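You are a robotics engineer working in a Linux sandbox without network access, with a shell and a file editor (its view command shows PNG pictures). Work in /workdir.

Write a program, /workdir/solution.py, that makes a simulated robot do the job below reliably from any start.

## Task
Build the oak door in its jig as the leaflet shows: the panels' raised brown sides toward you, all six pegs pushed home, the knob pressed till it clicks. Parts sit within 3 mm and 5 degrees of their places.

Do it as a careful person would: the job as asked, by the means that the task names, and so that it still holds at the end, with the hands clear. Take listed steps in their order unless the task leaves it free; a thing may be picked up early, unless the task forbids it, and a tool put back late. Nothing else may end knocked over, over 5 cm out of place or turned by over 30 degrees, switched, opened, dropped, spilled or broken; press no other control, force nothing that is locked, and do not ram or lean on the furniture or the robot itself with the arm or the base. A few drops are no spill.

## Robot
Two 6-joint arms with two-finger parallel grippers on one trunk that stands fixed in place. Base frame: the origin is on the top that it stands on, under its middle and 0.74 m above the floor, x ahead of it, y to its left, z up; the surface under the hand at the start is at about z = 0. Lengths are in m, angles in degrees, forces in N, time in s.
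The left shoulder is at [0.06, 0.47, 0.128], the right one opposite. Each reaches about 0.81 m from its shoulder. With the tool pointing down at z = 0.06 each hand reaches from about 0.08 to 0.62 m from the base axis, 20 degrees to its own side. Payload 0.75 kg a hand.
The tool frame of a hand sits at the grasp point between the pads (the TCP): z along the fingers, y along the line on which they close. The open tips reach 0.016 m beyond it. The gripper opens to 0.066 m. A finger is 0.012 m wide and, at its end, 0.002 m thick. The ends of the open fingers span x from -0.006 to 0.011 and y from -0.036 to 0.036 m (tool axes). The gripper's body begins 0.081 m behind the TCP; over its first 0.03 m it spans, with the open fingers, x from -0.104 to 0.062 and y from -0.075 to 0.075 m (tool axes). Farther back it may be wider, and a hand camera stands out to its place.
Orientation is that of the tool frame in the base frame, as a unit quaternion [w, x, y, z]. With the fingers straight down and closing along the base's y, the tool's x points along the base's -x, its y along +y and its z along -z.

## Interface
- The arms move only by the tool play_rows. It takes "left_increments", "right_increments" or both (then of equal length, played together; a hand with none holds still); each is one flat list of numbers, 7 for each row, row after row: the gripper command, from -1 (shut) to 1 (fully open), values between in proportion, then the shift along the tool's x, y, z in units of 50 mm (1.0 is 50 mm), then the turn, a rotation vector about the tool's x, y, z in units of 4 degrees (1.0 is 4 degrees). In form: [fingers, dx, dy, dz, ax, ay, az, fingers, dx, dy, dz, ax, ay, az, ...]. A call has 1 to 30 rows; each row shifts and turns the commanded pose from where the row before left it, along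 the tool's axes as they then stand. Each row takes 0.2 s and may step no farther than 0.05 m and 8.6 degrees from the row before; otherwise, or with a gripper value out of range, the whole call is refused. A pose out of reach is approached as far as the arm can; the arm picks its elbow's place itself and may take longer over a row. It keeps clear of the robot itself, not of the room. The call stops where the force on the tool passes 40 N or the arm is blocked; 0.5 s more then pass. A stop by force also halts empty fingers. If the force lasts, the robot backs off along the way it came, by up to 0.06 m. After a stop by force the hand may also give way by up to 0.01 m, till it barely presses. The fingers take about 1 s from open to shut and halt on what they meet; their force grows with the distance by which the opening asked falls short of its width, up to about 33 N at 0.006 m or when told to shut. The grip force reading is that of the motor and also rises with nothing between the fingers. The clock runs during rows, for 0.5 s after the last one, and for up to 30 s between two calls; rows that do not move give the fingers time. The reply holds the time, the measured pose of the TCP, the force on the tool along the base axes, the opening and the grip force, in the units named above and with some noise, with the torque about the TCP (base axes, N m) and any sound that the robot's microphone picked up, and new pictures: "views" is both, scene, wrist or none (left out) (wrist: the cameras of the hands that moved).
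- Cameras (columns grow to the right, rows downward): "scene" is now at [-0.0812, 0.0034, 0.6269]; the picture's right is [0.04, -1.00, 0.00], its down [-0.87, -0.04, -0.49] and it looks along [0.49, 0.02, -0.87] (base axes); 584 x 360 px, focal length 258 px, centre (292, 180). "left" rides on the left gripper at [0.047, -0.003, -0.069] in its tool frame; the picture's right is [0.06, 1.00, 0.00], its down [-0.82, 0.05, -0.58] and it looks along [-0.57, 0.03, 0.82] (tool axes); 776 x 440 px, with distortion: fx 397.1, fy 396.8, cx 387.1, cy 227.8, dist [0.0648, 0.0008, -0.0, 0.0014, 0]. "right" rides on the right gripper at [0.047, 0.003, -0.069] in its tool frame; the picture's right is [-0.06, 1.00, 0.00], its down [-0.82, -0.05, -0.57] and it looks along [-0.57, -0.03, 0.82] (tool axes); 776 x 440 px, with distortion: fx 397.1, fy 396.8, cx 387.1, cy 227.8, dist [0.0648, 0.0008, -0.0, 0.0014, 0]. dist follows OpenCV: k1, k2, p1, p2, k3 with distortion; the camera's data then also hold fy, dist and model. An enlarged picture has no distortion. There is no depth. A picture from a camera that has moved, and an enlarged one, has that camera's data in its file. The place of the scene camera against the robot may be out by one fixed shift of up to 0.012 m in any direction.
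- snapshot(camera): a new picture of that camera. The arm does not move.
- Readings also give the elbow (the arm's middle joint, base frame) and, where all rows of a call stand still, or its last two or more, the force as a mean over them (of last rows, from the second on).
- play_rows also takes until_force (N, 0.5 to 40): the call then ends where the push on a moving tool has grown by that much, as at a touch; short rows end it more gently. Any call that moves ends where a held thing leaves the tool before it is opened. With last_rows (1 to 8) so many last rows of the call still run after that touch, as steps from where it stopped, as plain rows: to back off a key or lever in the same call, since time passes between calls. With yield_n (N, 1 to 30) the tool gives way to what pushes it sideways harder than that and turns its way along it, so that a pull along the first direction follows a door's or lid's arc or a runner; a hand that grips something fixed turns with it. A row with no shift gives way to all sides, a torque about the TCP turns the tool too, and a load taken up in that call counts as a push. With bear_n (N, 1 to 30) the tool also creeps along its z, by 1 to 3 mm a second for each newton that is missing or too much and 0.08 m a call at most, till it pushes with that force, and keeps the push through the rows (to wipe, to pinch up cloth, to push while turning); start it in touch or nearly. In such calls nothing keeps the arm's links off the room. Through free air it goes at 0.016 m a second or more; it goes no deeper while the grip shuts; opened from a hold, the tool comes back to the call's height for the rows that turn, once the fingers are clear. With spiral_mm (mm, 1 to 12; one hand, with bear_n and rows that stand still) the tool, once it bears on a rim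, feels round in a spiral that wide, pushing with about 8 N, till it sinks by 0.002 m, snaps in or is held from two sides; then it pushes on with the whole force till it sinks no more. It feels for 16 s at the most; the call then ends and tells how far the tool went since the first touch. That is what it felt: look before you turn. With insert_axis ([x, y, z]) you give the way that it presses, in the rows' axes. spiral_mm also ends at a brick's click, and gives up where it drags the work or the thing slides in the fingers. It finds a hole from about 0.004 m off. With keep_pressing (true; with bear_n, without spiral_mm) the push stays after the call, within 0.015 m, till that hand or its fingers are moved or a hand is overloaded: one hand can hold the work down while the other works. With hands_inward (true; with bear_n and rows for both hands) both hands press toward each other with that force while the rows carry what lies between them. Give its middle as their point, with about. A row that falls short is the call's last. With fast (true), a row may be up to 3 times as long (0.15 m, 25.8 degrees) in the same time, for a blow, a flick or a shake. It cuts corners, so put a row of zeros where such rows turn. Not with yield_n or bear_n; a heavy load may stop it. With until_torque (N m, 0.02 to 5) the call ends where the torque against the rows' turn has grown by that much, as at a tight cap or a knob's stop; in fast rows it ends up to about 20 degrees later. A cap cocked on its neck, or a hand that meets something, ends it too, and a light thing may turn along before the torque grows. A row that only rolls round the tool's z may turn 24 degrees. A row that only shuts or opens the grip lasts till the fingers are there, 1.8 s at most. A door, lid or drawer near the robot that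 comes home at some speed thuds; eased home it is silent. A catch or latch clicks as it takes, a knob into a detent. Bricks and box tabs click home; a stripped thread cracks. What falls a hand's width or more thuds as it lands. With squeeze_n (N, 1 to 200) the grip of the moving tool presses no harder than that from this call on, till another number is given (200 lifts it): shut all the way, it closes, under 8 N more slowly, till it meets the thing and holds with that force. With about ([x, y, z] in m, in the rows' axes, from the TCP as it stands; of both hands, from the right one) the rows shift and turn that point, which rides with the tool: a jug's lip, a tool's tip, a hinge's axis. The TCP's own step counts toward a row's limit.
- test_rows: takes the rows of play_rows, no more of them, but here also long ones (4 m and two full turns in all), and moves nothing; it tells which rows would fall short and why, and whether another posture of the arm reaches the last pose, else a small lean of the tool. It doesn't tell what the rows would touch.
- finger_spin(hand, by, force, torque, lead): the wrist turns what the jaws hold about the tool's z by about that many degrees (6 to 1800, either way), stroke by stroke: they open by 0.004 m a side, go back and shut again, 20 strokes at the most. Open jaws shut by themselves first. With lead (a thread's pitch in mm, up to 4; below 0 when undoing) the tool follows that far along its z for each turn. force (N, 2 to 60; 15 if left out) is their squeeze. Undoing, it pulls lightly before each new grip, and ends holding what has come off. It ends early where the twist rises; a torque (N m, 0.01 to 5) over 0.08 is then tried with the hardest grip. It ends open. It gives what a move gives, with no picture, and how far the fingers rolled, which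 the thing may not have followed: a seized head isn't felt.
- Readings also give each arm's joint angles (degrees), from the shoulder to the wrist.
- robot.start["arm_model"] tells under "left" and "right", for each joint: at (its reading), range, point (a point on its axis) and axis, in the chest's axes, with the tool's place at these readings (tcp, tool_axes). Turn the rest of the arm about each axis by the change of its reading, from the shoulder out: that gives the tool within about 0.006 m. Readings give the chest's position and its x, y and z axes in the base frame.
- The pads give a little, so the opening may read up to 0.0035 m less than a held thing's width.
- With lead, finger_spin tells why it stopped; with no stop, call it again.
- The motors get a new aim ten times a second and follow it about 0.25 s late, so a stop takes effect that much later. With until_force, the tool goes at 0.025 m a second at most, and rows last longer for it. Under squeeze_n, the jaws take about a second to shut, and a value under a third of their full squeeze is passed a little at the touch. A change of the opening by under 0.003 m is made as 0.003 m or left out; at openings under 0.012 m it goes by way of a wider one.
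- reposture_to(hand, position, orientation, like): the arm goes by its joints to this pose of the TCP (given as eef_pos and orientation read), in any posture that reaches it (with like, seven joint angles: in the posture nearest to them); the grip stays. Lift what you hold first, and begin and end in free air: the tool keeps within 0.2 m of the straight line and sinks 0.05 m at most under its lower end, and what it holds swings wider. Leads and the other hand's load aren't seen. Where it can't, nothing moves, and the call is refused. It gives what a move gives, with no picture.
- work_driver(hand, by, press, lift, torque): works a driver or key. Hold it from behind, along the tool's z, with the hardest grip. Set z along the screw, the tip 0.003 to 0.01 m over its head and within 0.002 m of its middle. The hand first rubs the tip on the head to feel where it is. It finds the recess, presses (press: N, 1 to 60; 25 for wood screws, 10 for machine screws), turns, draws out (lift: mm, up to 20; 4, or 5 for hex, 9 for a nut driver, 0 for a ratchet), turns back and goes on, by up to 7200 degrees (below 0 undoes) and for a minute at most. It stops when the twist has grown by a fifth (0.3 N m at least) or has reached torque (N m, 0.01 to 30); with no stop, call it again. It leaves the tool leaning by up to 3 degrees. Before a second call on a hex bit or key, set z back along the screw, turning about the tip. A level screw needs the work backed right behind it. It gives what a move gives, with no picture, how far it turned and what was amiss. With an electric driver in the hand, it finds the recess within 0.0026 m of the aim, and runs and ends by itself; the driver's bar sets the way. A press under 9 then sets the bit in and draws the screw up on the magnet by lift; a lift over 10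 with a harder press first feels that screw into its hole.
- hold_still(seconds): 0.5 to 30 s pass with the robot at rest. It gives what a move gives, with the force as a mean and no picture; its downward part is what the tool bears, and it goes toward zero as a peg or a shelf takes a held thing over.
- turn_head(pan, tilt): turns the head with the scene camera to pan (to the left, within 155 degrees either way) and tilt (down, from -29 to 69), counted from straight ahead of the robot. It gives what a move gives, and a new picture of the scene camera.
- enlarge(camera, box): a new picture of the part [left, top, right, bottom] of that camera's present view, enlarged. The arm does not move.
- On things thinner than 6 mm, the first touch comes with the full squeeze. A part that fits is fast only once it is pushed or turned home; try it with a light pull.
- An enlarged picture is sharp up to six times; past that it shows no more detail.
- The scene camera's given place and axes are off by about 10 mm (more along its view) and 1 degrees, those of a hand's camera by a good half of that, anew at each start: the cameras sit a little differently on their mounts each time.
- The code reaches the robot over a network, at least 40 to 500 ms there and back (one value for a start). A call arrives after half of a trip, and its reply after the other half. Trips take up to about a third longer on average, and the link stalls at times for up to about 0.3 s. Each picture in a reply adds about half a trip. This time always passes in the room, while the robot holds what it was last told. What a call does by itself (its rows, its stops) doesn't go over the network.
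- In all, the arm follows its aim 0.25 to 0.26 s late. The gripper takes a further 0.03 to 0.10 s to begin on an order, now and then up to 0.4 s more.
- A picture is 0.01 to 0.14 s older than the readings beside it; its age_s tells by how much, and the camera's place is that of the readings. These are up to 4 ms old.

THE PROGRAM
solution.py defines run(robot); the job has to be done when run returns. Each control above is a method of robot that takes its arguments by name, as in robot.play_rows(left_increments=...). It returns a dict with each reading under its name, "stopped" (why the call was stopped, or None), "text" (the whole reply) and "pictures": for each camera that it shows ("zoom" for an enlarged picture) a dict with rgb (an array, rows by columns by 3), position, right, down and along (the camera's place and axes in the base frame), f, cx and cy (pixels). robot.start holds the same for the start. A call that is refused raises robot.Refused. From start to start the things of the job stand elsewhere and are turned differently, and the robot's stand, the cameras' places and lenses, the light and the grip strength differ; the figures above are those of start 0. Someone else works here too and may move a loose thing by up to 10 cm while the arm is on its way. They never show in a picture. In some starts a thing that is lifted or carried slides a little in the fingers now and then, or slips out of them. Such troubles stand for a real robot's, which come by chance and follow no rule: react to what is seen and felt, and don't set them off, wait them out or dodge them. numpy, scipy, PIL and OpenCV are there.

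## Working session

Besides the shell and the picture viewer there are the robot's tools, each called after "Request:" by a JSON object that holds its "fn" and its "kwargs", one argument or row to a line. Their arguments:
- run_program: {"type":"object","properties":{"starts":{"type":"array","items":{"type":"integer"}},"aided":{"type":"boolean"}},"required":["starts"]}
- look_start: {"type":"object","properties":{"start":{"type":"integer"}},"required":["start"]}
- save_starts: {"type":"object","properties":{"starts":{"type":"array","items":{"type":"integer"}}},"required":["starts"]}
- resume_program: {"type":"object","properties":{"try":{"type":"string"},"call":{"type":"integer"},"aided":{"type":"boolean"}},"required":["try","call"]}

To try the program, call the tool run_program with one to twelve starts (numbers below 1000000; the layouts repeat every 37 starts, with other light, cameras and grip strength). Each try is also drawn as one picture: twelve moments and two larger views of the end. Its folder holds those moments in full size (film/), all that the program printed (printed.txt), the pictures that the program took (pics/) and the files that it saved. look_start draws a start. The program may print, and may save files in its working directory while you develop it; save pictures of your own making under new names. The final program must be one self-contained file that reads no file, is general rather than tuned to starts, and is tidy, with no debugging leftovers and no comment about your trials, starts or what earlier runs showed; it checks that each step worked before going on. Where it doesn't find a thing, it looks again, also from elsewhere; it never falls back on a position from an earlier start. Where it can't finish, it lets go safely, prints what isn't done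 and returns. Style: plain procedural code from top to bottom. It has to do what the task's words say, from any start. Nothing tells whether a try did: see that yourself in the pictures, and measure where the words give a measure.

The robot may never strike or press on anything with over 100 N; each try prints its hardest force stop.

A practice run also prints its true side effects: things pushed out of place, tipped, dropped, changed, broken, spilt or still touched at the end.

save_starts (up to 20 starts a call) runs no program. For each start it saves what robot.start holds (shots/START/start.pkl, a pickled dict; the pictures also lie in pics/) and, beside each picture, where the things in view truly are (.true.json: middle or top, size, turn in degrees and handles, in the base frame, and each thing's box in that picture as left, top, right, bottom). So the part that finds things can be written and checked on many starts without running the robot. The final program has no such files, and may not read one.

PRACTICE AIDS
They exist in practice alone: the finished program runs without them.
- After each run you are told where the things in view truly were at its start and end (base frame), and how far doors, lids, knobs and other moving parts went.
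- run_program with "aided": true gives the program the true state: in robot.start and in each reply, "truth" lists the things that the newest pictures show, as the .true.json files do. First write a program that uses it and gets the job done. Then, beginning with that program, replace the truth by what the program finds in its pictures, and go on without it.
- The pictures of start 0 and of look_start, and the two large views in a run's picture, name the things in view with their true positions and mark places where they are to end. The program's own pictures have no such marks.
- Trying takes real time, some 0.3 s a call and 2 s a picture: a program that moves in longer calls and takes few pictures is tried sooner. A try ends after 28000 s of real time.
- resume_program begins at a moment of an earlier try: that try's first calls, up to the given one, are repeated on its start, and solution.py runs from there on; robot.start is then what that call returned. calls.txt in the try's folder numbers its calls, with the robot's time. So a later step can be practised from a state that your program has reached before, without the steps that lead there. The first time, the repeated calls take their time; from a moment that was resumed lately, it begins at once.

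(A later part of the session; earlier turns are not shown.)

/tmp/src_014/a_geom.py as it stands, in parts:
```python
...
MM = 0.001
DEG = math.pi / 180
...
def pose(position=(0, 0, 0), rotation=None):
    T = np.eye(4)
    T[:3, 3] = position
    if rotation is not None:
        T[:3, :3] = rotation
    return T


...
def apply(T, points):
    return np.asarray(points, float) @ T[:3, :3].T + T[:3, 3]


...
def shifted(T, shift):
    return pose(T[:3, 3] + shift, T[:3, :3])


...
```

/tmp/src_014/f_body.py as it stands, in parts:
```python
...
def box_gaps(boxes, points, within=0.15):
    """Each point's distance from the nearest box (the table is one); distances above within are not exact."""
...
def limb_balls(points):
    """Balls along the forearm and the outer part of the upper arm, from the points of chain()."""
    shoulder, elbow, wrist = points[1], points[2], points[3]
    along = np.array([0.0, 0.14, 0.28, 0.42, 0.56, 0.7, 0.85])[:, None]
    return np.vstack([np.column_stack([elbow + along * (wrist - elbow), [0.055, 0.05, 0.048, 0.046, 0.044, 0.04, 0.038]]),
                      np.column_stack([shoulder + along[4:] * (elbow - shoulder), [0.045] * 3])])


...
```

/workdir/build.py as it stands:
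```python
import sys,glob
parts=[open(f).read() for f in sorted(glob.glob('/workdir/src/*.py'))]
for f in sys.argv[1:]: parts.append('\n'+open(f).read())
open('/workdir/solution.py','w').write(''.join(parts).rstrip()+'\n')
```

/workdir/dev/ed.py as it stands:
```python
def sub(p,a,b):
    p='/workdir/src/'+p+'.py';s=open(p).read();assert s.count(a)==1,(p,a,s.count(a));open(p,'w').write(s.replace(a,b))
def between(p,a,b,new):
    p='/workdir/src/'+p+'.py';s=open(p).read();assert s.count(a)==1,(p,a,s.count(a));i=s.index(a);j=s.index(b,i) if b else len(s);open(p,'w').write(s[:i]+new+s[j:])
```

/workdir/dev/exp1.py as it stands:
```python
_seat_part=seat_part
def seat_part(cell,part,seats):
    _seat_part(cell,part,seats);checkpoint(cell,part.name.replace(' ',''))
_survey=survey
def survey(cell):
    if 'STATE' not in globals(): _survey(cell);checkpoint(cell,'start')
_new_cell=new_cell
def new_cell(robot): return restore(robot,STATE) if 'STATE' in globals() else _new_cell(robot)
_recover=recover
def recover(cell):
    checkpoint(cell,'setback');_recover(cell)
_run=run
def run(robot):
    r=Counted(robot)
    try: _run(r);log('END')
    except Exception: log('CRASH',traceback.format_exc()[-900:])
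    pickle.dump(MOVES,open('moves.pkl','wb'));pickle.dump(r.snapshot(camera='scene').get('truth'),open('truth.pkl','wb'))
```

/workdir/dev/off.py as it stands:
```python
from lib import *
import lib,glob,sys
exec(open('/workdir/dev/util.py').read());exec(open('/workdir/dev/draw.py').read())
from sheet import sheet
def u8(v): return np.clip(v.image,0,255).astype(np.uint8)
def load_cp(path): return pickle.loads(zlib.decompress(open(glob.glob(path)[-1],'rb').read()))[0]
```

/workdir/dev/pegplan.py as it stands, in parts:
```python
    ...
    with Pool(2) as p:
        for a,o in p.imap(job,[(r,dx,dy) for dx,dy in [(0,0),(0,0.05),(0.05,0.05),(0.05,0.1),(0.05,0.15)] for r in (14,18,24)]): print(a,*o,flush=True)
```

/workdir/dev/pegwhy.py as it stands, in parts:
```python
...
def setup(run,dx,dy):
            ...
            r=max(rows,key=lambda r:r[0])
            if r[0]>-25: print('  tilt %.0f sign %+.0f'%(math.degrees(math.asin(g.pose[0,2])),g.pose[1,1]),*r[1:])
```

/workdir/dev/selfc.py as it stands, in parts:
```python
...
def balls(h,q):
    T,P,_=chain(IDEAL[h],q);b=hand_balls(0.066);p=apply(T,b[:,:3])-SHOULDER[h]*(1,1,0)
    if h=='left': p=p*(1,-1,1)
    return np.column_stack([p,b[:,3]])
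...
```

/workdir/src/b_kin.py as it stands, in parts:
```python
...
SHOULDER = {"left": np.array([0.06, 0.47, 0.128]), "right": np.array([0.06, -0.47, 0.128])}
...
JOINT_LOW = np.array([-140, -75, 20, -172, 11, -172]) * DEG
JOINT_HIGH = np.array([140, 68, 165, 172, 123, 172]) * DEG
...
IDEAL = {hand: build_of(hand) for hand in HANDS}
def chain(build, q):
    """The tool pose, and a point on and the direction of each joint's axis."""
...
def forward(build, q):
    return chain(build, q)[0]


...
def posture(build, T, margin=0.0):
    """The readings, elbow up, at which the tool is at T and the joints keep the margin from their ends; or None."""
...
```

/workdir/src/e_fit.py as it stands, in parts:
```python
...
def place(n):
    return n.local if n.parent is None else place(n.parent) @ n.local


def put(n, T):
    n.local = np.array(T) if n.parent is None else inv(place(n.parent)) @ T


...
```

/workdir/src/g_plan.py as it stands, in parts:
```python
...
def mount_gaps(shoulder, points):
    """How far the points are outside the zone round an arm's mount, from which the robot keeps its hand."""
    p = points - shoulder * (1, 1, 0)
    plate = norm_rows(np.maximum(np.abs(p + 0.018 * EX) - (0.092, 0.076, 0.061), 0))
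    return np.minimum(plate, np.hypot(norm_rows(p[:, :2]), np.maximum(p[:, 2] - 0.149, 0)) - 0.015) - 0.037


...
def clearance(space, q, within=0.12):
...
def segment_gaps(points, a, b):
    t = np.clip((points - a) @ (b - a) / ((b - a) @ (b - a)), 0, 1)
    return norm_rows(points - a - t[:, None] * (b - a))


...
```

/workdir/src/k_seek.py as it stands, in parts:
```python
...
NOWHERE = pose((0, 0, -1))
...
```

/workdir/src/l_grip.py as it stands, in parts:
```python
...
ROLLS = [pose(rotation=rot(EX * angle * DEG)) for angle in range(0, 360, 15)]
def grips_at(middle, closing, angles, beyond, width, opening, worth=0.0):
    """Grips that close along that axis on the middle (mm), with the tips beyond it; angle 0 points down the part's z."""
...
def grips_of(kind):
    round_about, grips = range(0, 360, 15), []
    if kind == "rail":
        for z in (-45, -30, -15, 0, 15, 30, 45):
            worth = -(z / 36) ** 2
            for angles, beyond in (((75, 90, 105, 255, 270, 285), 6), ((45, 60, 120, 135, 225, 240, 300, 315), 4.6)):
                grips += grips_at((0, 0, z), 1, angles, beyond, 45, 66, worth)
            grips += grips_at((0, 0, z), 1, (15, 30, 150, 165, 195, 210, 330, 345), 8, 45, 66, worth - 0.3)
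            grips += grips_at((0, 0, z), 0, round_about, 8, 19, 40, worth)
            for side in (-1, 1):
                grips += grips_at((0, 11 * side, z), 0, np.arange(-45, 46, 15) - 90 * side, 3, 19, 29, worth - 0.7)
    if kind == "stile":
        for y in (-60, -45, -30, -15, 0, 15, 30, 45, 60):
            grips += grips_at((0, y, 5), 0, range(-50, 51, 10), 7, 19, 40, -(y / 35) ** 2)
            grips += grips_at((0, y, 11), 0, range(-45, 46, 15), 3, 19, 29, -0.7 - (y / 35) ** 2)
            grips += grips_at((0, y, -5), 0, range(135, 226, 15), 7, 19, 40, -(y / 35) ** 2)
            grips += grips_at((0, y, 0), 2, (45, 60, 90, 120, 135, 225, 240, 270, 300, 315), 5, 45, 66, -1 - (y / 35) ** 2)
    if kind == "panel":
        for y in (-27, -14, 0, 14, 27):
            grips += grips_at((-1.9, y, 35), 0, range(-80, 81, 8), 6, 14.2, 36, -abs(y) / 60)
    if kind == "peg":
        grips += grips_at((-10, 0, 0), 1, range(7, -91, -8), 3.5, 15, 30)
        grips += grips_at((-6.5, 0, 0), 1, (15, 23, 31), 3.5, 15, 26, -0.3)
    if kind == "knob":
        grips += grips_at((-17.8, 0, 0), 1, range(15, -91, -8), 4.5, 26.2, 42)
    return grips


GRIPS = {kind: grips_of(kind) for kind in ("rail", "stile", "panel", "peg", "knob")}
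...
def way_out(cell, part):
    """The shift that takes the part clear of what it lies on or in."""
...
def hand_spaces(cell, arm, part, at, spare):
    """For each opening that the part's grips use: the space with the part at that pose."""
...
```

```bash
cd /workdir; cat > dev/pegwhy2.py <<'E'
from pegwhy import *
def terms(space,q):
    T, points, _ = chain(space.build, q)
    ends = np.column_stack([apply(T, space.balls[:, :3]), space.balls[:, 3]])
    limb = limb_balls(points)
    a=segment_gaps(ends[:, :3], points[1], points[2]) - 0.045-ends[:,3]
    b=segment_gaps(ends[:, :3], points[2], points[3] + 0.4 * (points[2] - points[3])) - 0.02-ends[:,3]
    m=mount_gaps(SHOULDER[space.hand], apply(forward(IDEAL[space.hand], q), space.balls[:, :3]))-ends[:,3]
    bx=box_gaps(space.boxes, ends[:, :3], 0.07) - ends[:, 3]
    return 'up %.0f fo %.0f mnt %.1f box %.1f@%s'%(a.min()/MM,b.min()/MM,m.min()/MM,bx.min()/MM,np.round(space.balls[bx.argmin(),:3]/MM))
print(JOINT_LOW/DEG,JOINT_HIGH/DEG)
for run,dx,dy,k in ((24,0,0.05,4),(24,0,0.05,5),(24,0,0,5)):
    cell=setup(run,dx,dy)
    for p in cell.pegs[:k]: put(p,NOWHERE)
    part=cell.pegs[k];arm=cell.arms['left'];part.grips=list(GRIPS['peg']);shift=way_out(cell,part)
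    print(run,dx,dy,k,place(part)[:3,3]/MM,shift/MM)
    spaces=hand_spaces(cell,arm,part,place(part),1.0)
    for g in part.grips:
        rows=[]
        for i,S in enumerate(ROLLS):
            T=place(part)@S@g.pose
            if T[2,2]>0.3: continue
            q=posture(arm.build,T,0)
            if q is None: continue
            sp=spaces[g.opening]
            rows.append((clearance(sp,q,0.07),i*15,terms(sp,q),np.round(q/DEG)))
        if rows:
            r=max(rows,key=lambda r:r[0])
            if r[0]>-0.2 and g.pose[0,2]<0.5: print('  tilt %.0f sign %+.0f'%(math.degrees(math.asin(g.pose[0,2])),g.pose[1,1]),*r[1:])
E
./py 300 dev/pegwhy2.py
```

```text
[-140.  -75.   20. -172.   11. -172.] [140.  68. 165. 172. 123. 172.]
24 0 0.05 4 [212.5609 384.9266  29.5068] [-27.4826  -0.9326  -0.2924]
  tilt -7 sign +1 0 up 63 fo 62 mnt 8.5 box -3.1@[ -6. -21.  -4.] [-29. -22. 151.  -1.  54. -26.]
  tilt -7 sign -1 0 up 32 fo 62 mnt 8.9 box -1.2@[ 9. 21. -4.] [-30. -23. 152.  -1.  55. 153.]
  tilt 1 sign +1 0 up 47 fo 62 mnt 0.0 box -1.2@[ -6. -21.  -4.] [-34. -28. 155.   4.  50. -35.]
  tilt 1 sign -1 15 up 49 fo 62 mnt 4.1 box -0.2@[ 10.  23. -11.] [-50. -19. 150.  15.  58. 124.]
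  tilt 9 sign +1 30 up 63 fo 62 mnt 6.4 box -3.5@[-10. -26. -19.] [-63.  -8. 146.  26.  65. -74.]
  tilt 9 sign -1 45 up 75 fo 62 mnt 2.1 box -0.1@[ 12.  31. -38.] [-68.   4. 141.  27.  74. 101.]
  tilt 17 sign +1 45 up 68 fo 62 mnt 3.2 box -1.2@[-14. -31. -38.] [-73.   4. 143.  32.  73. -84.]
  tilt 17 sign -1 60 up 79 fo 62 mnt 1.3 box 4.5@[ 8. 16. 15.] [-76.  16. 138.  31.  81.  95.]
  tilt 25 sign +1 60 up 73 fo 62 mnt 2.6 box 3.5@[ 18. -60. -99.] [-80.  16. 141.  36.  80. -89.]
  tilt 25 sign -1 75 up 82 fo 62 mnt 2.0 box -26.1@[-16.  60. -99.] [-82.  28. 136.  35.  88.  93.]
  tilt -15 sign +1 0 up 79 fo 62 mnt 19.2 box -6.6@[ -5. -18.   2.] [-24. -15. 146.  -4.  59. -20.]
  tilt -15 sign -1 0 up 46 fo 62 mnt 18.6 box -4.3@[ 9. 18.  2.] [-25. -16. 147.  -4.  60. 159.]
  tilt -23 sign +1 0 up 89 fo 62 mnt 26.2 box -7.7@[ -5. -18.   2.] [-21.  -8. 142.  -6.  64. -16.]
  tilt -23 sign -1 0 up 56 fo 62 mnt 23.9 box -5.5@[ 9. 18.  2.] [-22. -10. 143.  -6.  65. 164.]
  tilt -31 sign +1 0 up 99 fo 62 mnt 25.2 box -9.0@[ -6. -19.  -4.] [-19.  -2. 138.  -8.  70. -13.]
  tilt -31 sign -1 0 up 66 fo 62 mnt 25.2 box -7.3@[ 9. 19. -4.] [-19.  -3. 139.  -8.  70. 167.]
24 0 0.05 5 [211.0595 429.8809  29.5705] [-27.4811  -0.9864  -0.2597]
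  tilt -7 sign +1 345 up 34 fo 62 mnt 3.7 box -1.8@[ -5. -20.   2.] [  5. -26. 155. -14.  57.  16.]
  tilt -7 sign -1 15 up 24 fo 62 mnt 4.0 box -3.4@[ 10.  23. -11.] [-33. -21. 151.  13.  61. 141.]
  tilt 1 sign +1 0 up 31 fo 62 mnt -0.2 box -1.2@[ -6. -21.  -4.] [-18. -34. 158.   4.  52. -18.]
  tilt 1 sign -1 45 up 59 fo 62 mnt 2.1 box -7.4@[ 12.  31. -38.] [-57.   0. 146.  26.  73. 108.]
  tilt 9 sign +1 0 up 23 fo 62 mnt -8.2 box 1.3@[ -6. -21.  -4.] [-24. -41. 162.   8.  48. -26.]
  tilt 9 sign -1 45 up 47 fo 62 mnt -6.4 box -0.2@[ 12.  31. -38.] [-64.  -2. 149.  30.  71. 102.]
  tilt 17 sign +1 15 up 15 fo 62 mnt -19.0 box 2.3@[ -6. -21.  -4.] [-55. -34. 162.  30.  55. -68.]
  tilt 17 sign -1 45 up 35 fo 62 mnt -16.7 box 4.5@[ 8. 16. 15.] [-71.  -3. 153.  34.  70.  95.]
  tilt 25 sign +1 90 up 67 fo 62 mnt -28.8 box -52.1@[ 18. -60. -99.] [-79.  38. 140.  37.  89. -88.]
  tilt 25 sign -1 90 up 64 fo 62 mnt -29.0 box -52.1@[-16.  60. -99.] [-80.  38. 141.  36.  89.  92.]
  tilt -15 sign +1 330 up 49 fo 62 mnt 4.3 box -3.6@[-5. 18.  2.] [ 19. -11. 150. -22.  65.  38.]
  tilt -15 sign -1 330 up 14 fo 62 mnt 5.5 box -3.3@[  9. -18.   2.] [  20.  -13.  151.  -22.   66. -141.]
  tilt -23 sign +1 330 up 62 fo 62 mnt 14.6 box -4.4@[-5. 18.  2.] [ 15.  -5. 146. -19.  69.  35.]
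  tilt -23 sign -1 330 up 30 fo 62 mnt 14.1 box -3.9@[  9. -18.   2.] [  16.   -7.  147.  -19.   69. -144.]
  tilt -31 sign +1 330 up 74 fo 62 mnt 16.3 box -5.2@[-5. 18.  2.] [ 12.   1. 142. -17.  73.  33.]
  tilt -31 sign -1 330 up 45 fo 62 mnt 16.1 box -4.6@[  9. -18.   2.] [  13.   -0.  143.  -16.   73. -147.]
24 0 0 5 [211.0595 379.8809  29.5705] [-27.4811  -0.9864  -0.2597]
  tilt -7 sign +1 345 up 54 fo 62 mnt 3.4 box -1.8@[ -5. -20.   2.] [-13. -25. 155. -17.  52.   0.]
  tilt -7 sign -1 0 up 35 fo 62 mnt 7.5 box -1.2@[ 9. 21. -4.] [-32. -23. 151.  -1.  54. 151.]
  tilt 1 sign +1 0 up 47 fo 62 mnt 0.8 box -1.2@[ -6. -21.  -4.] [-36. -28. 154.   4.  49. -37.]
  tilt 1 sign -1 15 up 54 fo 62 mnt 2.6 box -0.2@[ 10.  23. -11.] [-51. -18. 149.  15.  58. 122.]
  tilt 9 sign +1 15 up 48 fo 62 mnt 2.1 box -0.3@[ -6. -21.  -4.] [-57. -21. 152.  22.  56. -67.]
  tilt 9 sign -1 45 up 77 fo 62 mnt 3.7 box -0.2@[ 12.  31. -38.] [-69.   5. 140.  26.  75. 101.]
  tilt 17 sign +1 45 up 71 fo 62 mnt 4.9 box -1.4@[-14. -31. -38.] [-74.   4. 142.  31.  73. -84.]
  tilt 17 sign -1 60 up 82 fo 62 mnt 4.2 box 4.5@[ 8. 16. 15.] [-76.  17. 137.  31.  82.  95.]
  tilt 25 sign +1 60 up 76 fo 62 mnt 5.4 box 3.6@[ 18. -60. -99.] [-81.  17. 140.  35.  81. -88.]
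  tilt 25 sign -1 60 up 73 fo 62 mnt -2.2 box 2.6@[-16.  60. -99.] [-82.  17. 140.  34.  81.  91.]
  tilt -15 sign +1 330 up 57 fo 62 mnt 4.1 box -3.6@[-5. 18.  2.] [  4. -13. 152. -29.  60.  29.]
  tilt -15 sign -1 330 up 11 fo 62 mnt 3.8 box -3.3@[  9. -18.   2.] [   4.  -15.  154.  -29.   61. -151.]
  tilt -23 sign +1 330 up 68 fo 62 mnt 14.2 box -4.4@[-5. 18.  2.] [  2.  -6. 148. -27.  65.  27.]
  tilt -23 sign -1 330 up 28 fo 62 mnt 15.6 box -3.9@[  9. -18.   2.] [   3.   -8.  149.  -26.   65. -153.]
  tilt -31 sign +1 330 up 80 fo 62 mnt 18.4 box -5.2@[-5. 18.  2.] [  1.   0. 143. -24.  70.  26.]
  tilt -31 sign -1 330 up 44 fo 62 mnt 18.2 box -4.6@[  9. -18.   2.] [   1.   -1.  144.  -24.   70. -154.]
```

```bash
cd /workdir/dev; python3 - <<'E'
from ed import *
sub('l_grip','''        grips += grips_at((-6.5, 0, 0), 1, (15, 23, 31), 3.5, 15, 26, -0.3)
''','''        grips += grips_at((-6.5, 0, 0), 1, (15, 23, 31), 3.5, 15, 26, -0.3)
        grips += grips_at((-13.8, 0, 0), 1, (7, 12, 17, 23, 31), 3.5, 15, 26, -0.5)
''')
E
cd ..; python3 build.py dev/util.py dev/exp1.py; sed -i 's/for dx,dy in \[(0,0),(0,0.05),(0.05,0.05),(0.05,0.1),(0.05,0.15)\] for r in (14,18,24)/for dx,dy in [(0,0),(0,0.05),(0.05,0.15)] for r in (14,18,24,3,19)/' dev/pegplan.py; ./py 570 dev/pegplan.py
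```

```text
(14, 0, 0) lup-1:35(2.5) llo+0:49(3.2) Trlo-1:33(2.8) lup+0:51(3.0) llo+1:33(2.7) lup+1:17(2.3) Tlup-1:51(3.2)
(18, 0, 0) lup-1:35(2.5) llo-1:50(2.3) lup+0:17(2.9) llo+0:49(3.0) llo+1:33(2.7) D3(27)D9(17)NONE Tlup-1:51(3.2)
(24, 0, 0) lup-1:35(2.5) llo-1:50(2.6) lup+0:17(3.0) llo+0:49(2.9) llo+1:33(2.5) D0(27)D0(27)NONE Tlup-1:51(3.2)
(3, 0, 0) lup-1:35(2.5) llo+0:49(3.2) Trlo-1:33(2.8) lup+0:51(3.0) llo+1:49(2.6) D2(27)D4(17)NONE Tlup-1:51(3.2)
(19, 0, 0) lup-1:35(2.5) llo-1:50(2.4) lup+0:17(3.0) llo+0:49(3.0) llo+1:33(2.5) D0(27)D0(27)NONE Tlup-1:51(3.2)
(14, 0, 0.05) llo-1:34(2.3) lup-1:51(2.9) lup+0:17(3.0) llo+0:41(2.6) lup+1:17(2.3) D3(27)Tllo+1:33(2.7) Tlup-1:51(3.2)
(18, 0, 0.05) llo-1:34(2.3) lup-1:51(2.9) lup+0:17(3.0) llo+0:49(2.6) D2(27)D11(17)NONE D0(27)D0(27)NONE Tlup-1:51(3.2)
(24, 0, 0.05) llo-1:34(2.3) lup-1:51(2.9) lup+0:17(2.9) llo+0:41(2.5) D0(27)D0(27)NONE D0(27)D0(27)NONE lup-1:9b(1.8)
(3, 0, 0.05) llo-1:34(2.3) lup-1:51(2.9) lup+0:17(3.0) llo+0:41(2.6) D2(27)D1(17)NONE D0(27)D0(27)NONE Tlup-1:51(3.2)
(19, 0, 0.05) llo-1:34(2.3) lup-1:51(2.9) lup+0:17(3.0) llo+0:41(2.6) D0(27)D0(27)NONE D0(27)D0(27)NONE lup-1:9b(1.6)
(14, 0.05, 0.15) llo-1:33(2.5) lup-1:18(2.6) lup+0:17(2.8) Tllo+0:41(2.7) lup+1:18b(2.0) Tllo+1:33(2.7) lup-1:25(2.8)
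(18, 0.05, 0.15) lup-1:18(2.8) Trlo-1:33(2.8) lup+0:17(2.8) Tllo+0:41(2.7) Tllo+1:33(2.7) lup+1:9(2.0) lup-1:25(2.8)
(24, 0.05, 0.15) lup-1:18(2.7) Trlo-1:33(2.8) lup+0:17(2.6) D2(28)Tllo+0:41(2.7) D1(27)Tllo+1:33(2.7) Tlup+1:17(2.9) lup-1:17(2.9)
(3, 0.05, 0.15) lup-1:18(2.8) Trlo-1:33(2.8) lup+0:17(2.8) Tllo+0:41(2.7) D2(27)Tllo+1:33(2.7) lup+1:9(2.0) lup-1:25(2.8)
(19, 0.05, 0.15) lup-1:18(2.8) Trlo-1:33(2.8) lup+0:17(2.6) Tllo+0:41(2.7) Tllo+1:33(2.7) lup+1:9(2.0) lup-1:25(2.8)
```

```bash
cd /workdir; cat > dev/pegwhy3.py <<'E'
from pegwhy import *
def terms(space,q):
    if q is None: return 'None'
    T, points, _ = chain(space.build, q)
    ends = np.column_stack([apply(T, space.balls[:, :3]), space.balls[:, 3]])
    a=segment_gaps(ends[:, :3], points[1], points[2]) - 0.045-ends[:,3]
    m=mount_gaps(SHOULDER[space.hand], apply(forward(IDEAL[space.hand], q), space.balls[:, :3]))-ends[:,3]
    bx=box_gaps(space.boxes, ends[:, :3], 0.07) - ends[:, 3]
    return '[up %.0f mnt %.1f@%s box %.1f]'%(a.min()/MM,m.min()/MM,np.round(space.balls[m.argmin(),:3]/MM).astype(int),bx.min()/MM)
for run,dx,dy,k in ((24,0,0.05,5),(24,0,0,5)):
    cell=setup(run,dx,dy)
    for p in cell.pegs[:k]: put(p,NOWHERE)
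    part=cell.pegs[k];arm=cell.arms['left'];part.grips=list(GRIPS['peg']);shift=way_out(cell,part)
    print(run,dx,dy,k,place(part)[:3,3]/MM,shift/MM)
    spaces=hand_spaces(cell,arm,part,place(part),1.0)
    for g in part.grips[-10:]:
        rows=[]
        for i,S in enumerate(ROLLS):
            T=place(part)@S@g.pose
            if T[2,2]>0.3: continue
            qs=[posture(arm.build,X,0) for X in (T,shifted(T,shift))]
            if qs[0] is None: continue
            sp=spaces[g.opening]
            rows.append((min(clearance(sp,q,0.07) if q is not None else -0.05 for q in qs),i*15,*[terms(sp,q) for q in qs],np.round(qs[0]/DEG)))
        if rows:
            r=max(rows,key=lambda r:r[0])
            print('  tilt %.0f sign %+.0f'%(math.degrees(math.asin(g.pose[0,2])),g.pose[1,1]),*r[1:])
E
./py 300 dev/pegwhy3.py
```

```text
24 0 0.05 5 [211.0595 429.8809  29.5705] [-27.4811  -0.9864  -0.2597]
  tilt -7 sign +1 45 [up 70 mnt -7.1@[ 50   0 -72] box -13.9] [up 51 mnt -14.4@[ 11 -24 -19] box 0.9] [-51.   3. 143.  23.  75. -66.]
  tilt -7 sign -1 45 [up 67 mnt 5.6@[-14 -29 -38] box -10.0] [up 48 mnt -20.5@[-12 -26 -28] box 3.6] [-52.   2. 143.  22.  75. 113.]
  tilt -12 sign +1 45 [up 76 mnt -1.1@[ 50   0 -72] box -15.2] [up 56 mnt -11.6@[ 11 -24 -19] box -3.8] [-47.   5. 141.  21.  76. -63.]
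  tilt -12 sign -1 45 [up 73 mnt 9.3@[-12  26 -28] box -11.0] [up 54 mnt -17.0@[-12 -26 -28] box -2.1] [-48.   4. 141.  20.  76. 116.]
  tilt -17 sign +1 45 [up 82 mnt 5.0@[ 50   0 -72] box -15.5] [up 62 mnt -9.1@[ 10 -21 -11] box -9.0] [-44.   7. 139.  19.  78. -60.]
  tilt -17 sign -1 45 [up 79 mnt 12.8@[-12  26 -28] box -13.7] [up 59 mnt -14.2@[-10  24 -19] box -5.1] [-45.   6. 140.  18.  78. 119.]
  tilt -23 sign +1 30 [up 85 mnt 15.6@[ 50   0 -72] box -12.0] [up 62 mnt -8.9@[  8 -14  15] box -2.0] [-33.  -0. 140.  13.  73. -44.]
  tilt -23 sign -1 45 [up 85 mnt 16.4@[-10  24 -19] box -16.8] [up 66 mnt -11.0@[-10  24 -19] box -8.8] [-41.   8. 137.  16.  80. 122.]
  tilt -31 sign +1 30 [up 95 mnt 17.8@[  8 -14  15] box -13.0] [up 72 mnt -9.7@[  8 -14  15] box -8.9] [-29.   5. 137.  10.  77. -41.]
  tilt -31 sign -1 30 [up 75 mnt 17.9@[-1 14 15] box -12.5] [up 61 mnt -9.6@[-1 14 15] box -0.5] [-29.   4. 138.   9.  77. 139.]
24 0 0 5 [211.0595 379.8809  29.5705] [-27.4811  -0.9864  -0.2597]
  tilt -7 sign +1 60 [up 102 mnt 18.0@[ 9 16  7] box -21.2] [up 91 mnt -8.8@[ 8 14 15] box -12.3] [-60.  20. 129.  21.  87. -74.]
  tilt -7 sign -1 75 [up 106 mnt 16.6@[ -5 -18   2] box -25.9] [up 98 mnt -9.2@[ -1 -14  15] box -21.2] [-63.  31. 125.  21.  96. 101.]
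  tilt -12 sign +1 45 [up 97 mnt 18.2@[ 9 18  2] box -15.2] [up 83 mnt -8.9@[ 8 14 15] box -3.8] [-54.  10. 133.  16.  80. -66.]
  tilt -12 sign -1 60 [up 103 mnt 16.6@[ -6 -19  -4] box -22.4] [up 92 mnt -9.3@[ -2 -15  11] box -16.9] [-58.  21. 128.  17.  89. 107.]
  tilt -17 sign +1 30 [up 93 mnt 18.7@[ 8 15 11] box -9.9] [up 75 mnt -8.8@[ 8 14 15] box 3.3] [-45.   1. 136.  10.  73. -54.]
  tilt -17 sign -1 45 [up 99 mnt 16.4@[ -8 -21 -11] box -13.7] [up 85 mnt -9.6@[ -3 -16   7] box -5.1] [-52.  11. 132.  13.  82. 116.]
  tilt -23 sign +1 15 [up 93 mnt 18.3@[ 8 14 15] box -8.3] [up 70 mnt -9.1@[ 8 14 15] box 6.8] [-34.  -4. 139.   1.  69. -36.]
  tilt -23 sign -1 45 [up 103 mnt 17.7@[ -3 -16   7] box -16.8] [up 89 mnt -9.6@[ -1 -14  15] box -8.8] [-48.  13. 130.  10.  84. 118.]
  tilt -31 sign +1 30 [up 106 mnt 17.6@[ 8 14 15] box -13.0] [up 87 mnt -10.0@[ 8 14 15] box -8.9] [-37.   9. 132.   4.  79. -46.]
  tilt -31 sign -1 30 [up 104 mnt 17.6@[ -1 -14  15] box -12.5] [up 85 mnt -10.0@[ -1 -14  15] box -0.5] [-38.   8. 132.   3.  80. 133.]
```

```bash
cd /workdir; cat src/h_move.py; cat src/b_kin.py | head -60
```

```text
# ---------------------------------------------------------------- moving the arms
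# A joint sags under weight and only starts once its command leads by its friction, so commands are given that lead.

SAG = np.array([0, 0.175, 0.08, 0.5, 0.3, 0]) * DEG
GIVE = np.array([0.3, 0.17, 0.14, 0.75, 0.42, 1.5]) * DEG
FRICTION = np.array([0.14, 0.8, 0.32, 0.15, 0.22, 0.19]) * DEG
LANDING = np.array([0.45, 0.55, 0.35]) * MM
PARK = {"left": np.array([10, -28, 105, 0, 95, 0]) * DEG, "right": np.array([-10, -28, 105, 0, 95, 0]) * DEG}


class Setback(Exception):
    """A step did not go as planned."""


def new_arm(hand, start):
    wrist = node(np.eye(4))
    tool = node(pose((0, 0, HAND_LENGTH)), wrist)
    q = read_joints(start, hand)
    given = inv(forward(IDEAL[hand], q)) @ camera_pose(start["pictures"][hand])
    fingers = {side: [thing(hand + " finger", s, np.eye(4), tool) for s in FINGERS[side]] for side in (-1, 1)}
    limbs = [thing(hand + " limb", LIMB, np.eye(4)) for _ in range(2)]
    return Record(hand=hand, build=build_of(hand), wrist=wrist, tool=tool, given_mount=given, camera=node(given, tool),
                  fingers=fingers, limbs=limbs, parts=fingers[-1] + fingers[1] + limbs + [thing(hand + " palm", PALM, np.eye(4), tool)],
                  q=q, aim=read_pose(start, hand), lead={1: FRICTION.copy(), -1: -FRICTION}, grip=1.0, opening=OPEN,
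                  force=np.zeros(3), load=None, hold=None, barred=[], sightings=[], mount_sightings=[], known=False,
                  errors=np.zeros(18), doubt=None,
                  pedestal=thing("pedestal", PEDESTAL, pose(SHOULDER[hand] * (1, 1, 0), rot_y(-90 * DEG))))


def new_cell(robot):
    arms = {hand: new_arm(hand, robot.start) for hand in HANDS}
    cell = Record(robot=robot, arms=arms, fixtures=[], parts=[], rails=[], ghosts=[], leaflet=None, clicks=0, cleared=False,
                  random=np.random.default_rng(5), frame=[thing("post", POST, np.eye(4))] + [arm.pedestal for arm in arms.values()])
    take_readings(cell, robot.start)
    return cell


def pose_arm(arm):
    """Set the arm's nodes to its readings."""
    T, points, axes = chain(arm.build, arm.q)
    arm.wrist.local = T @ inv(arm.tool.local)
    for side, parts in arm.fingers.items():
        for part in parts:
            part.local = pose((0, side * arm.opening / 2, 0))
    for limb, a, b in zip(arm.limbs, points[1:3], points[2:4]):
        limb.local = frame(a, axes[1], b - a)


def take_readings(cell, reply):
    cell.clicks += any(line.startswith("heard") and ("click" in line or "snap" in line) for line in reply["text"].splitlines())
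    for hand, arm in cell.arms.items():
        arm.q, arm.opening = read_joints(reply, hand), reply[hand + "_opening"]
        arm.force = np.array(reply[hand + "_ft_force"])
        pose_arm(arm)


def scene_of(cell):
    return cell.fixtures + cell.parts + cell.frame + ([cell.leaflet] if cell.leaflet else [])


def robot_of(cell):
    return [part for arm in cell.arms.values() for part in arm.parts]


def other_arm(cell, arm):
    return cell.arms[OTHER[arm.hand]]


def sag(arm, q):
    return -SAG * weight_torques(arm.build, q, arm.load.mass if arm.load else 0.0)


def resting_command(arm, q):
    return q + sag(arm, q) + (arm.lead[1] + arm.lead[-1]) / 2


def command_afresh(cell, arm):
    """Tell the arm to stay where it is, so that its commanded pose is known again."""
    q = resting_command(arm, arm.q)
    T = forward(IDEAL[arm.hand], q)
    x, y, z, w = Rotation.from_matrix(T[:3, :3]).as_quat().tolist()
    try:
        take_readings(cell, cell.robot.reposture_to(hand=arm.hand, position=T[:3, 3].tolist(), orientation=[w, x, y, z],
                                                    like=np.insert(q * MIRROR[arm.hand] / DEG, 2, 0).tolist()))
        arm.aim = T
    except cell.robot.Refused:
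        arm.aim = forward(IDEAL[arm.hand], arm.q)


def play(cell, arm, commands):
    """Play joint commands as rows. Raises a Setback where the robot stops them."""
    aims = [arm.aim]
    for q in commands:
        T, before = forward(IDEAL[arm.hand], q), aims[-1]
        step = gap(before, T)
        count = 1 + int(max(norm(step[:3]) / 0.048, norm(step[3:]) / (8.4 * DEG)))
        aims += [nudged(before, step * (k + 1) / count) for k in range(count)]
    for first in range(0, len(aims) - 1, 30):
        batch = aims[first:first + 31]
        rows = []
        for a, b in zip(batch, batch[1:]):
            step = inv(a) @ b
            rows += [arm.grip] + (step[:3, 3] / 0.05).tolist() + (rotvec(step) / (4 * DEG)).tolist()
        reply = cell.robot.play_rows(**{arm.hand + "_increments": rows}, views="none")
        arm.aim = batch[-1]
        take_readings(cell, reply)
        if reply["stopped"]:
            command_afresh(cell, arm)
            raise Setback("the %s arm was stopped: %s" % (arm.hand, reply["stopped"]))


def paced(way, pace):
    """The way cut into rows of at most pace, eased in and out."""
    lengths = [max(travel(a, b), 0.3 * (norm((b - a)[3:]) + 0.7 * norm((b - a)[:3]))) for a, b in zip(way, way[1:])]
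    marks = np.r_[0, np.cumsum(lengths)]
    count = int(marks[-1] / pace + 2)
    speeds = np.minimum(1, np.minimum(np.arange(count) + 1, count - np.arange(count)) / 2.5)
    at = np.cumsum(speeds) / speeds.sum() * marks[-1]
    return np.column_stack([np.interp(at, marks, joint) for joint in np.array(way).T])


def follow(cell, arm, way, pace=0.04, free=True, boost=0.0):
    """Go along the joint sets from where the arm is, with boost more on the commands. Gives how far the joints fell short."""
    begin = arm.q
    rows = paced([begin] + list(way), pace)
    reached, heading, commands = begin.copy(), np.zeros(6), []
    for q in rows:
        moves = np.abs(q - reached) > 0.025 * DEG
        heading = np.where(moves, np.sign(q - reached), heading)
        reached = np.where(moves, q, reached)
        lead = np.where(heading > 0, arm.lead[1], np.where(heading < 0, arm.lead[-1], (arm.lead[1] + arm.lead[-1]) / 2))
        commands.append(q + sag(arm, q) + lead + np.clip(boost, -0.7 * DEG, 0.7 * DEG))
    play(cell, arm, commands + [commands[-1], resting_command(arm, rows[-1])])
    short = rows[-1] - arm.q
    if free and travel(rows[-1], arm.q) > 0.03:
        log("held back", rows[-1] / DEG, short / DEG)
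        arm.barred.append(rows[-1])
        command_afresh(cell, arm)
        raise Setback("the %s arm was held back" % arm.hand)
    if free and arm.q[2] > STRETCHED:
        learn_leads(arm, heading, short, np.abs(arm.q - begin) < 0.02 * DEG)
    return short


def learn_leads(arm, heading, short, stuck):
    """Mend the joints' leads by the outcome of a move through free air."""
    lesson = np.clip(np.where(stuck, short + 0.25 * FRICTION * heading, 0.6 * short), -0.6 * DEG, 0.6 * DEG)
    for side in (-1, 1):
        arm.lead[side] += lesson * np.where(heading == side, 1, np.where(heading == 0, 0, 0.3))
    middle = np.clip((arm.lead[1] + arm.lead[-1]) / 2, -1.2 * DEG, 1.2 * DEG)
    half = np.clip((arm.lead[1] - arm.lead[-1]) / 2, 0.3 * FRICTION, 2.2 * FRICTION)
    arm.lead = {1: middle + half, -1: middle - half}


def relax(cell, arm):
    """Stop pushing on whatever the hand touches."""
    play(cell, arm, [resting_command(arm, arm.q)])


def line_to(arm, goal, begin=None):
    """The joint sets along the straight way of the tool to the goal, or None."""
    begin = place(arm.tool) if begin is None else begin
    step = gap(begin, goal)
    count = 1 + int(max(norm(step[:3]) / 0.008, norm(step[3:]) / (3 * DEG)))
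    way = [posture(arm.build, nudged(begin, step * k / count), -2 * DEG) for k in range(count + 1)]
    if any(q is None for q in way) or np.abs(np.diff(way, axis=0)).max() > 14 * DEG:
        return None
    return way[1:]


def slide(cell, arm, goal, pace=0.012, free=True, via=None, boost=0.0):
    legs = [line_to(arm, goal)] if via is None else [line_to(arm, via), line_to(arm, goal, via)]
    if None in legs:
        raise Setback("the %s arm can't move straight there" % arm.hand)
    return follow(cell, arm, sum(legs, []), pace, free, boost)


def miss_of(arm, goal, point):
    """The shift at the point (given at the goal), and the turn, that the tool lacks to be at the goal."""
    T = place(arm.tool)
    return np.r_[point - apply(T @ inv(goal), point), gap(T, goal)[3:]]


def step_toward(arm, goal, point, weights):
    """The joint set for a small step to the goal. Large joints that would add more error than they mend stay at rest."""
    miss = miss_of(arm, goal, point)
    rates, best = weights @ joint_rates(arm.build, arm.q, point - miss[:3]), None
    for resting in ((), (0,), (1,), (1, 2), (0, 1), (0, 1, 2)):
        used = rates * [j not in resting for j in range(6)]
        step = np.linalg.solve(used.T @ used + 1e-5 * np.eye(6), used.T @ weights @ miss)
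        cost = norm(used @ step - weights @ miss) ** 2 + sum(LANDING[j] ** 2 for j in range(3) if j not in resting)
        if best is None or cost < best[0]:
            best = cost, step
    return arm.q + best[1]


def miss_weights(lever, axis=None):
    """Weighs a turn as the shift that it makes at that distance, and a shift along the axis lightly."""
    weights = np.diag([1.0, 1.0, 1.0, lever, lever, lever])
    if axis is not None:
        weights[:3, :3] -= 0.7 * np.outer(axis, axis)
    return weights


def home_in(cell, arm, goal, point, weights, near, tries):
    """Bring the tool to the goal in small steps, till the point (given at the goal) is that near its place."""
    for _ in range(tries):
        if norm(weights @ miss_of(arm, goal, point)) < near:
            return
        follow(cell, arm, [step_toward(arm, goal, point, weights)], 0.012)


def feed(cell, arm, goal, point, axis, most):
    """Step the tool along the axis to the goal, at which the point is given. Held up, it pushes with up to most, or till a click."""
    force, clicks = 0, cell.clicks
    for _ in range(40):
        left = miss_of(arm, goal, point)[:3] @ axis
        if left < 1 * MM or force > most or cell.clicks > clicks:
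            break
        back = -axis * max(0, left - (1 if force else 4) * MM)
        q = step_toward(arm, shifted(goal, back), point + back, miss_weights(0.04, axis))
        if force:
            play(cell, arm, [resting_command(arm, q) + GIVE * (force * axis @ joint_rates(arm.build, q, point + back)[:3])] * 2)
        else:
            follow(cell, arm, [q], 0.006, False)
        log(" feed", force, mm(miss_of(arm, goal, point)), "F", arm.force)
        if left - miss_of(arm, goal, point)[:3] @ axis < min(left / 2, (2 if force else 1.2) * MM):
            force += 3 if force < 12 else 4
    relax(cell, arm)


def feel_round(cell, arm, goal, point, axis):
    """Push lightly toward the goal and lead the point round in a widening spiral, mostly by the wrist, till it sinks."""
    left = miss_of(arm, goal, point)[:3] @ axis
    q = step_toward(arm, shifted(goal, -axis * left), point - axis * left, miss_weights(0.04, axis))
    rates, use = joint_rates(arm.build, q, point - axis * left)[:3], np.array([0.12, 0, 0.08, 1, 1, 0])
    across = miss_weights(0, axis)[:3, :3] @ rates * use
    turns = use[:, None] * across.T @ np.linalg.inv(across @ across.T + 0.015 ** 2 * np.eye(3))
    middle = resting_command(arm, q) + GIVE * (3 * axis @ rates)
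    for first in range(0, 42, 14):
        steps = np.array([turns @ rot(axis * k * 51 * DEG) @ unit(np.cross(axis, EZ)) * (1 + k / 15) * MM for k in range(first, first + 15)])
        play(cell, arm, middle + steps[1:] + FRICTION * np.sign(np.diff(steps, axis=0)) * (np.ptp(steps, axis=0) > 0.12 * DEG))
        log(" feel", first, mm(miss_of(arm, goal, point)))
        if left - miss_of(arm, goal, point)[:3] @ axis > 3.5 * MM:
            return


def set_fingers(cell, arm, opening):
    arm.grip = float(np.clip(2 * opening / OPEN - 1, -1, 1))
    for _ in range(3):
        before = arm.opening
        take_readings(cell, cell.robot.play_rows(**{arm.hand + "_increments": [arm.grip, 0, 0, 0, 0, 0, 0] * 2}, views="none"))
        if abs(arm.opening - before) < 0.3 * MM or abs(arm.opening - opening) < 1 * MM:
            return


def space_for(cell, arm, without=(), opening=None):
    things = [t for t in scene_of(cell) + other_arm(cell, arm).parts if t is not arm.load and all(t is not u for u in without)]
    load = apply(inv(place(arm.tool)) @ place(arm.load), arm.load.skin) if arm.load else None
    return space_of(arm, things, arm.opening if opening is None else opening, load)


def travel_to(cell, arm, goal):
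    """Go to the joint set by a way that keeps clear of all that is known."""
    space = space_for(cell, arm)
    for margin in (0.03, 0.018) if arm.known else (0.06, 0.04):
        way = clear_way(space, arm.q, goal, margin)
        if way:
            return follow(cell, arm, way[1:], 0.03 if arm.load else 0.042)
    log("no way", arm.q / DEG, goal / DEG, clearance(space, arm.q) / MM, clearance(space, goal) / MM)
    raise Setback("the %s arm found no clear way" % arm.hand)


def park(cell, arm):
    if travel(arm.q, PARK[arm.hand]) > 0.03:
        travel_to(cell, arm, PARK[arm.hand])

# ---------------------------------------------------------------- arm kinematics
# Joints: waist, shoulder, elbow, forearm roll, wrist pitch, wrist roll (radians, signs as on the right arm).

HANDS = ("left", "right")
OTHER = {"left": "right", "right": "left"}
SHOULDER = {"left": np.array([0.06, 0.47, 0.128]), "right": np.array([0.06, -0.47, 0.128])}
MIRROR = {"left": np.array([-1, 1, 1, -1, 1, -1]), "right": np.ones(6)}
UPPER_ARM, UPPER_BEND = math.hypot(0.3, 0.05955), math.atan2(0.05955, 0.3)
FOREARM, HAND_LENGTH = 0.3, 0.1998
JOINT_LOW = np.array([-140, -75, 20, -172, 11, -172]) * DEG
JOINT_HIGH = np.array([140, 68, 165, 172, 123, 172]) * DEG
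STRETCHED = 48 * DEG


def rot_y(a):
    c, s = math.cos(a), math.sin(a)
    return np.array([[c, 0, s], [0, 1, 0], [-s, 0, c]])


def rot_z(a):
    c, s = math.cos(a), math.sin(a)
    return np.array([[c, -s, 0], [s, c, 0], [0, 0, 1]])


def build_of(hand):
    """An arm as it is built: the pose of its shoulder, and what each joint truly has beyond its reading."""
    return Record(base=pose(SHOULDER[hand]), offset=np.zeros(6))


IDEAL = {hand: build_of(hand) for hand in HANDS}


def chain(build, q):
    """The tool pose, and a point on and the direction of each joint's axis."""
    q = q + build.offset
    shoulder, waist = build.base[:3, 3], build.base[:3, :3] @ rot_z(q[0])
    elbow = shoulder + waist @ rot_y(q[1] + UPPER_BEND)[:, 2] * UPPER_ARM
    fore = waist @ rot_y(q[1] + q[2]) @ rot_z(q[3])
    wrist = elbow + fore[:, 2] * FOREARM
    tool = fore @ rot_y(q[4]) @ rot_z(q[5])
    points = np.array([shoulder, shoulder, elbow, wrist, wrist, wrist])
    axes = np.array([waist[:, 2], waist[:, 1], waist[:, 1], fore[:, 2], fore[:, 1], tool[:, 2]])
    return pose(wrist + tool[:, 2] * HAND_LENGTH, tool), points, axes


def forward(build, q):
    return chain(build, q)[0]


def joint_rates(build, q, point=None):
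    """How the point (the tool's own if none is given) shifts, and the tool turns, with each joint."""
    T, points, axes = chain(build, q)
    return np.vstack([np.cross(axes, (T[:3, 3] if point is None else point) - points).T, axes.T])


def wrap(a):
    return (a + math.pi) % (2 * math.pi) - math.pi
```

```bash
cd /workdir; grep -n "PLAN peg 6" -A12 runs/022_start18/log.txt | cut -c1-170 | head -30; ls dev; grep -l test_rows dev/*.py
```

```text
392:493/1946 PLAN peg 6 left hole False 2.31 grip 1 [-10 0 0] tool z [0.29 -0.25 -0.92]
393-496/1956   fit peg 6 0.86 0.67 57 [0.1 0.6 -0.2 -0 -0.7 0.3] sd [0.2 0.9 0.6 0 1.4 1.9]
394-498/1959   fit peg 6 0.92 0.77 61 [-0.3 0.2 -0.1 -0 -0.2 0.1] sd [0.1 0.4 0.3 0 0.8 0.9]
395-500/1962   fit peg 6 0.82 0.49 57 [0.2 0.1 -0.1 0 -0.1 -0.1] sd [0.2 0.4 0.3 0 0.8 0.9]
396-500/1962   at grip [0.4 0.2 0.1 -0.1 0 -0.2]
397-502/1965   shut 13.5
398-504/1968   fit peg 6 0.84 0.51 92 [0.9 0.2 -1.1 0.1 -1.1 -0.2] sd [0.1 0.1 0.6 0 1.2 0.5]
399-506/1975   fit peg 6 0.87 0.54 92 [-0.1 0 0.1 0 -0.2 -0.1] sd [0.1 0.1 0.6 0 1.2 0.5]
400-506/1975   wrist [-0.2 0 0.1 0 -0 0]
401-508/1978   fit peg 6 0.87 0.72 93 [-0.1 0.1 0.2 -0 -0.1 0] sd [0.1 0.1 0.5 0 1 0.4]
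402-508/1978   wrist [-0.7 0.1 -0.1 0 -0.1 0]
403-511/1984  lined up [-1.4 0.8 -3.3 -0.2 -0.3 -0.2]
404-512/1986  feed 0 [38.3 -1.8 2.6 0.3 0.1 0.2] F [1.8 -6.5 2.2]
--
502:573/2171 PLAN peg 6 right hole False 2.75 grip 1 [-10 0 0] tool z [0.29 0.24 -0.92]
503-576/2185   fit peg 6 0.96 0.86 104 [0.4 0.3 0.2 0.4 -0.4 0.2] sd [0.2 0.2 0.7 0 1.7 0.5]
504-578/2188   fit peg 6 0.93 0.9 127 [-0.1 -0.2 0.1 -0.1 0.1 0.1] sd [0.1 0.1 0.3 0 0.8 0.3]
505-580/2190   fit peg 6 0.78 0.7 131 [-0.1 0.1 0.2 -0.1 0.1 -0.2] sd [0.1 0.1 0.3 0 0.7 0.3]
506-580/2190   at grip [-0.4 -1.4 -0.9 -0.3 -0.2 -0.2]
507-582/2193   shut 13.3
508-584/2196   fit peg 6 0.84 0.6 110 [-0.5 0.3 0.4 0 -0.5 -0.1] sd [0.1 0.1 0.4 0 1 0.4]
509-586/2201   fit peg 6 0.79 0.45 108 [0.1 -0 -0 -0 -0.7 0.1] sd [0.1 0.1 0.4 0 1.4 0.4]
510-586/2201   wrist [0.3 -0.3 -0.1 0 0.1 -0.1]
511-588/2204   fit peg 6 0.78 0.58 109 [-0 -0.3 -0.1 0 -0 -0.1] sd [0.1 0.1 0.4 0 1.2 0.4]
512-588/2204   wrist [0.2 -0.1 -0.1 0 0.1 -0]
513-589/2206  lined up [0.1 0.3 0.2 -0.2 0.2 -0.2]
514-590/2208  feed 0 [36.7 0.1 -0.1 -0 -0.2 0.1] F [-0.3 -1.7 -1.9]
arm1.py
arm2.py
collect1.py
collect2.py
collect3.py
collect4.py
draw.py
ed.py
exp1.py
exp2.py
exp3.py
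exp4.py
exp5.py
feeds.sh
fing.py
fing2.py
geo1.py
geo2.py
geo3.py
geo4.py
jstat.py
loc2.py
mock0.py
mock1.py
off.py
pegplan.py
pegtab.py
pegwhy.py
pegwhy2.py
pegwhy3.py
pgeo.py
pushan.py
rel.py
resume.py
selfc.py
sheet.py
shifts.py
simple.py
snaps.py
sumry.py
util.py
dev/collect3.py
dev/exp2.py
dev/exp3.py
```

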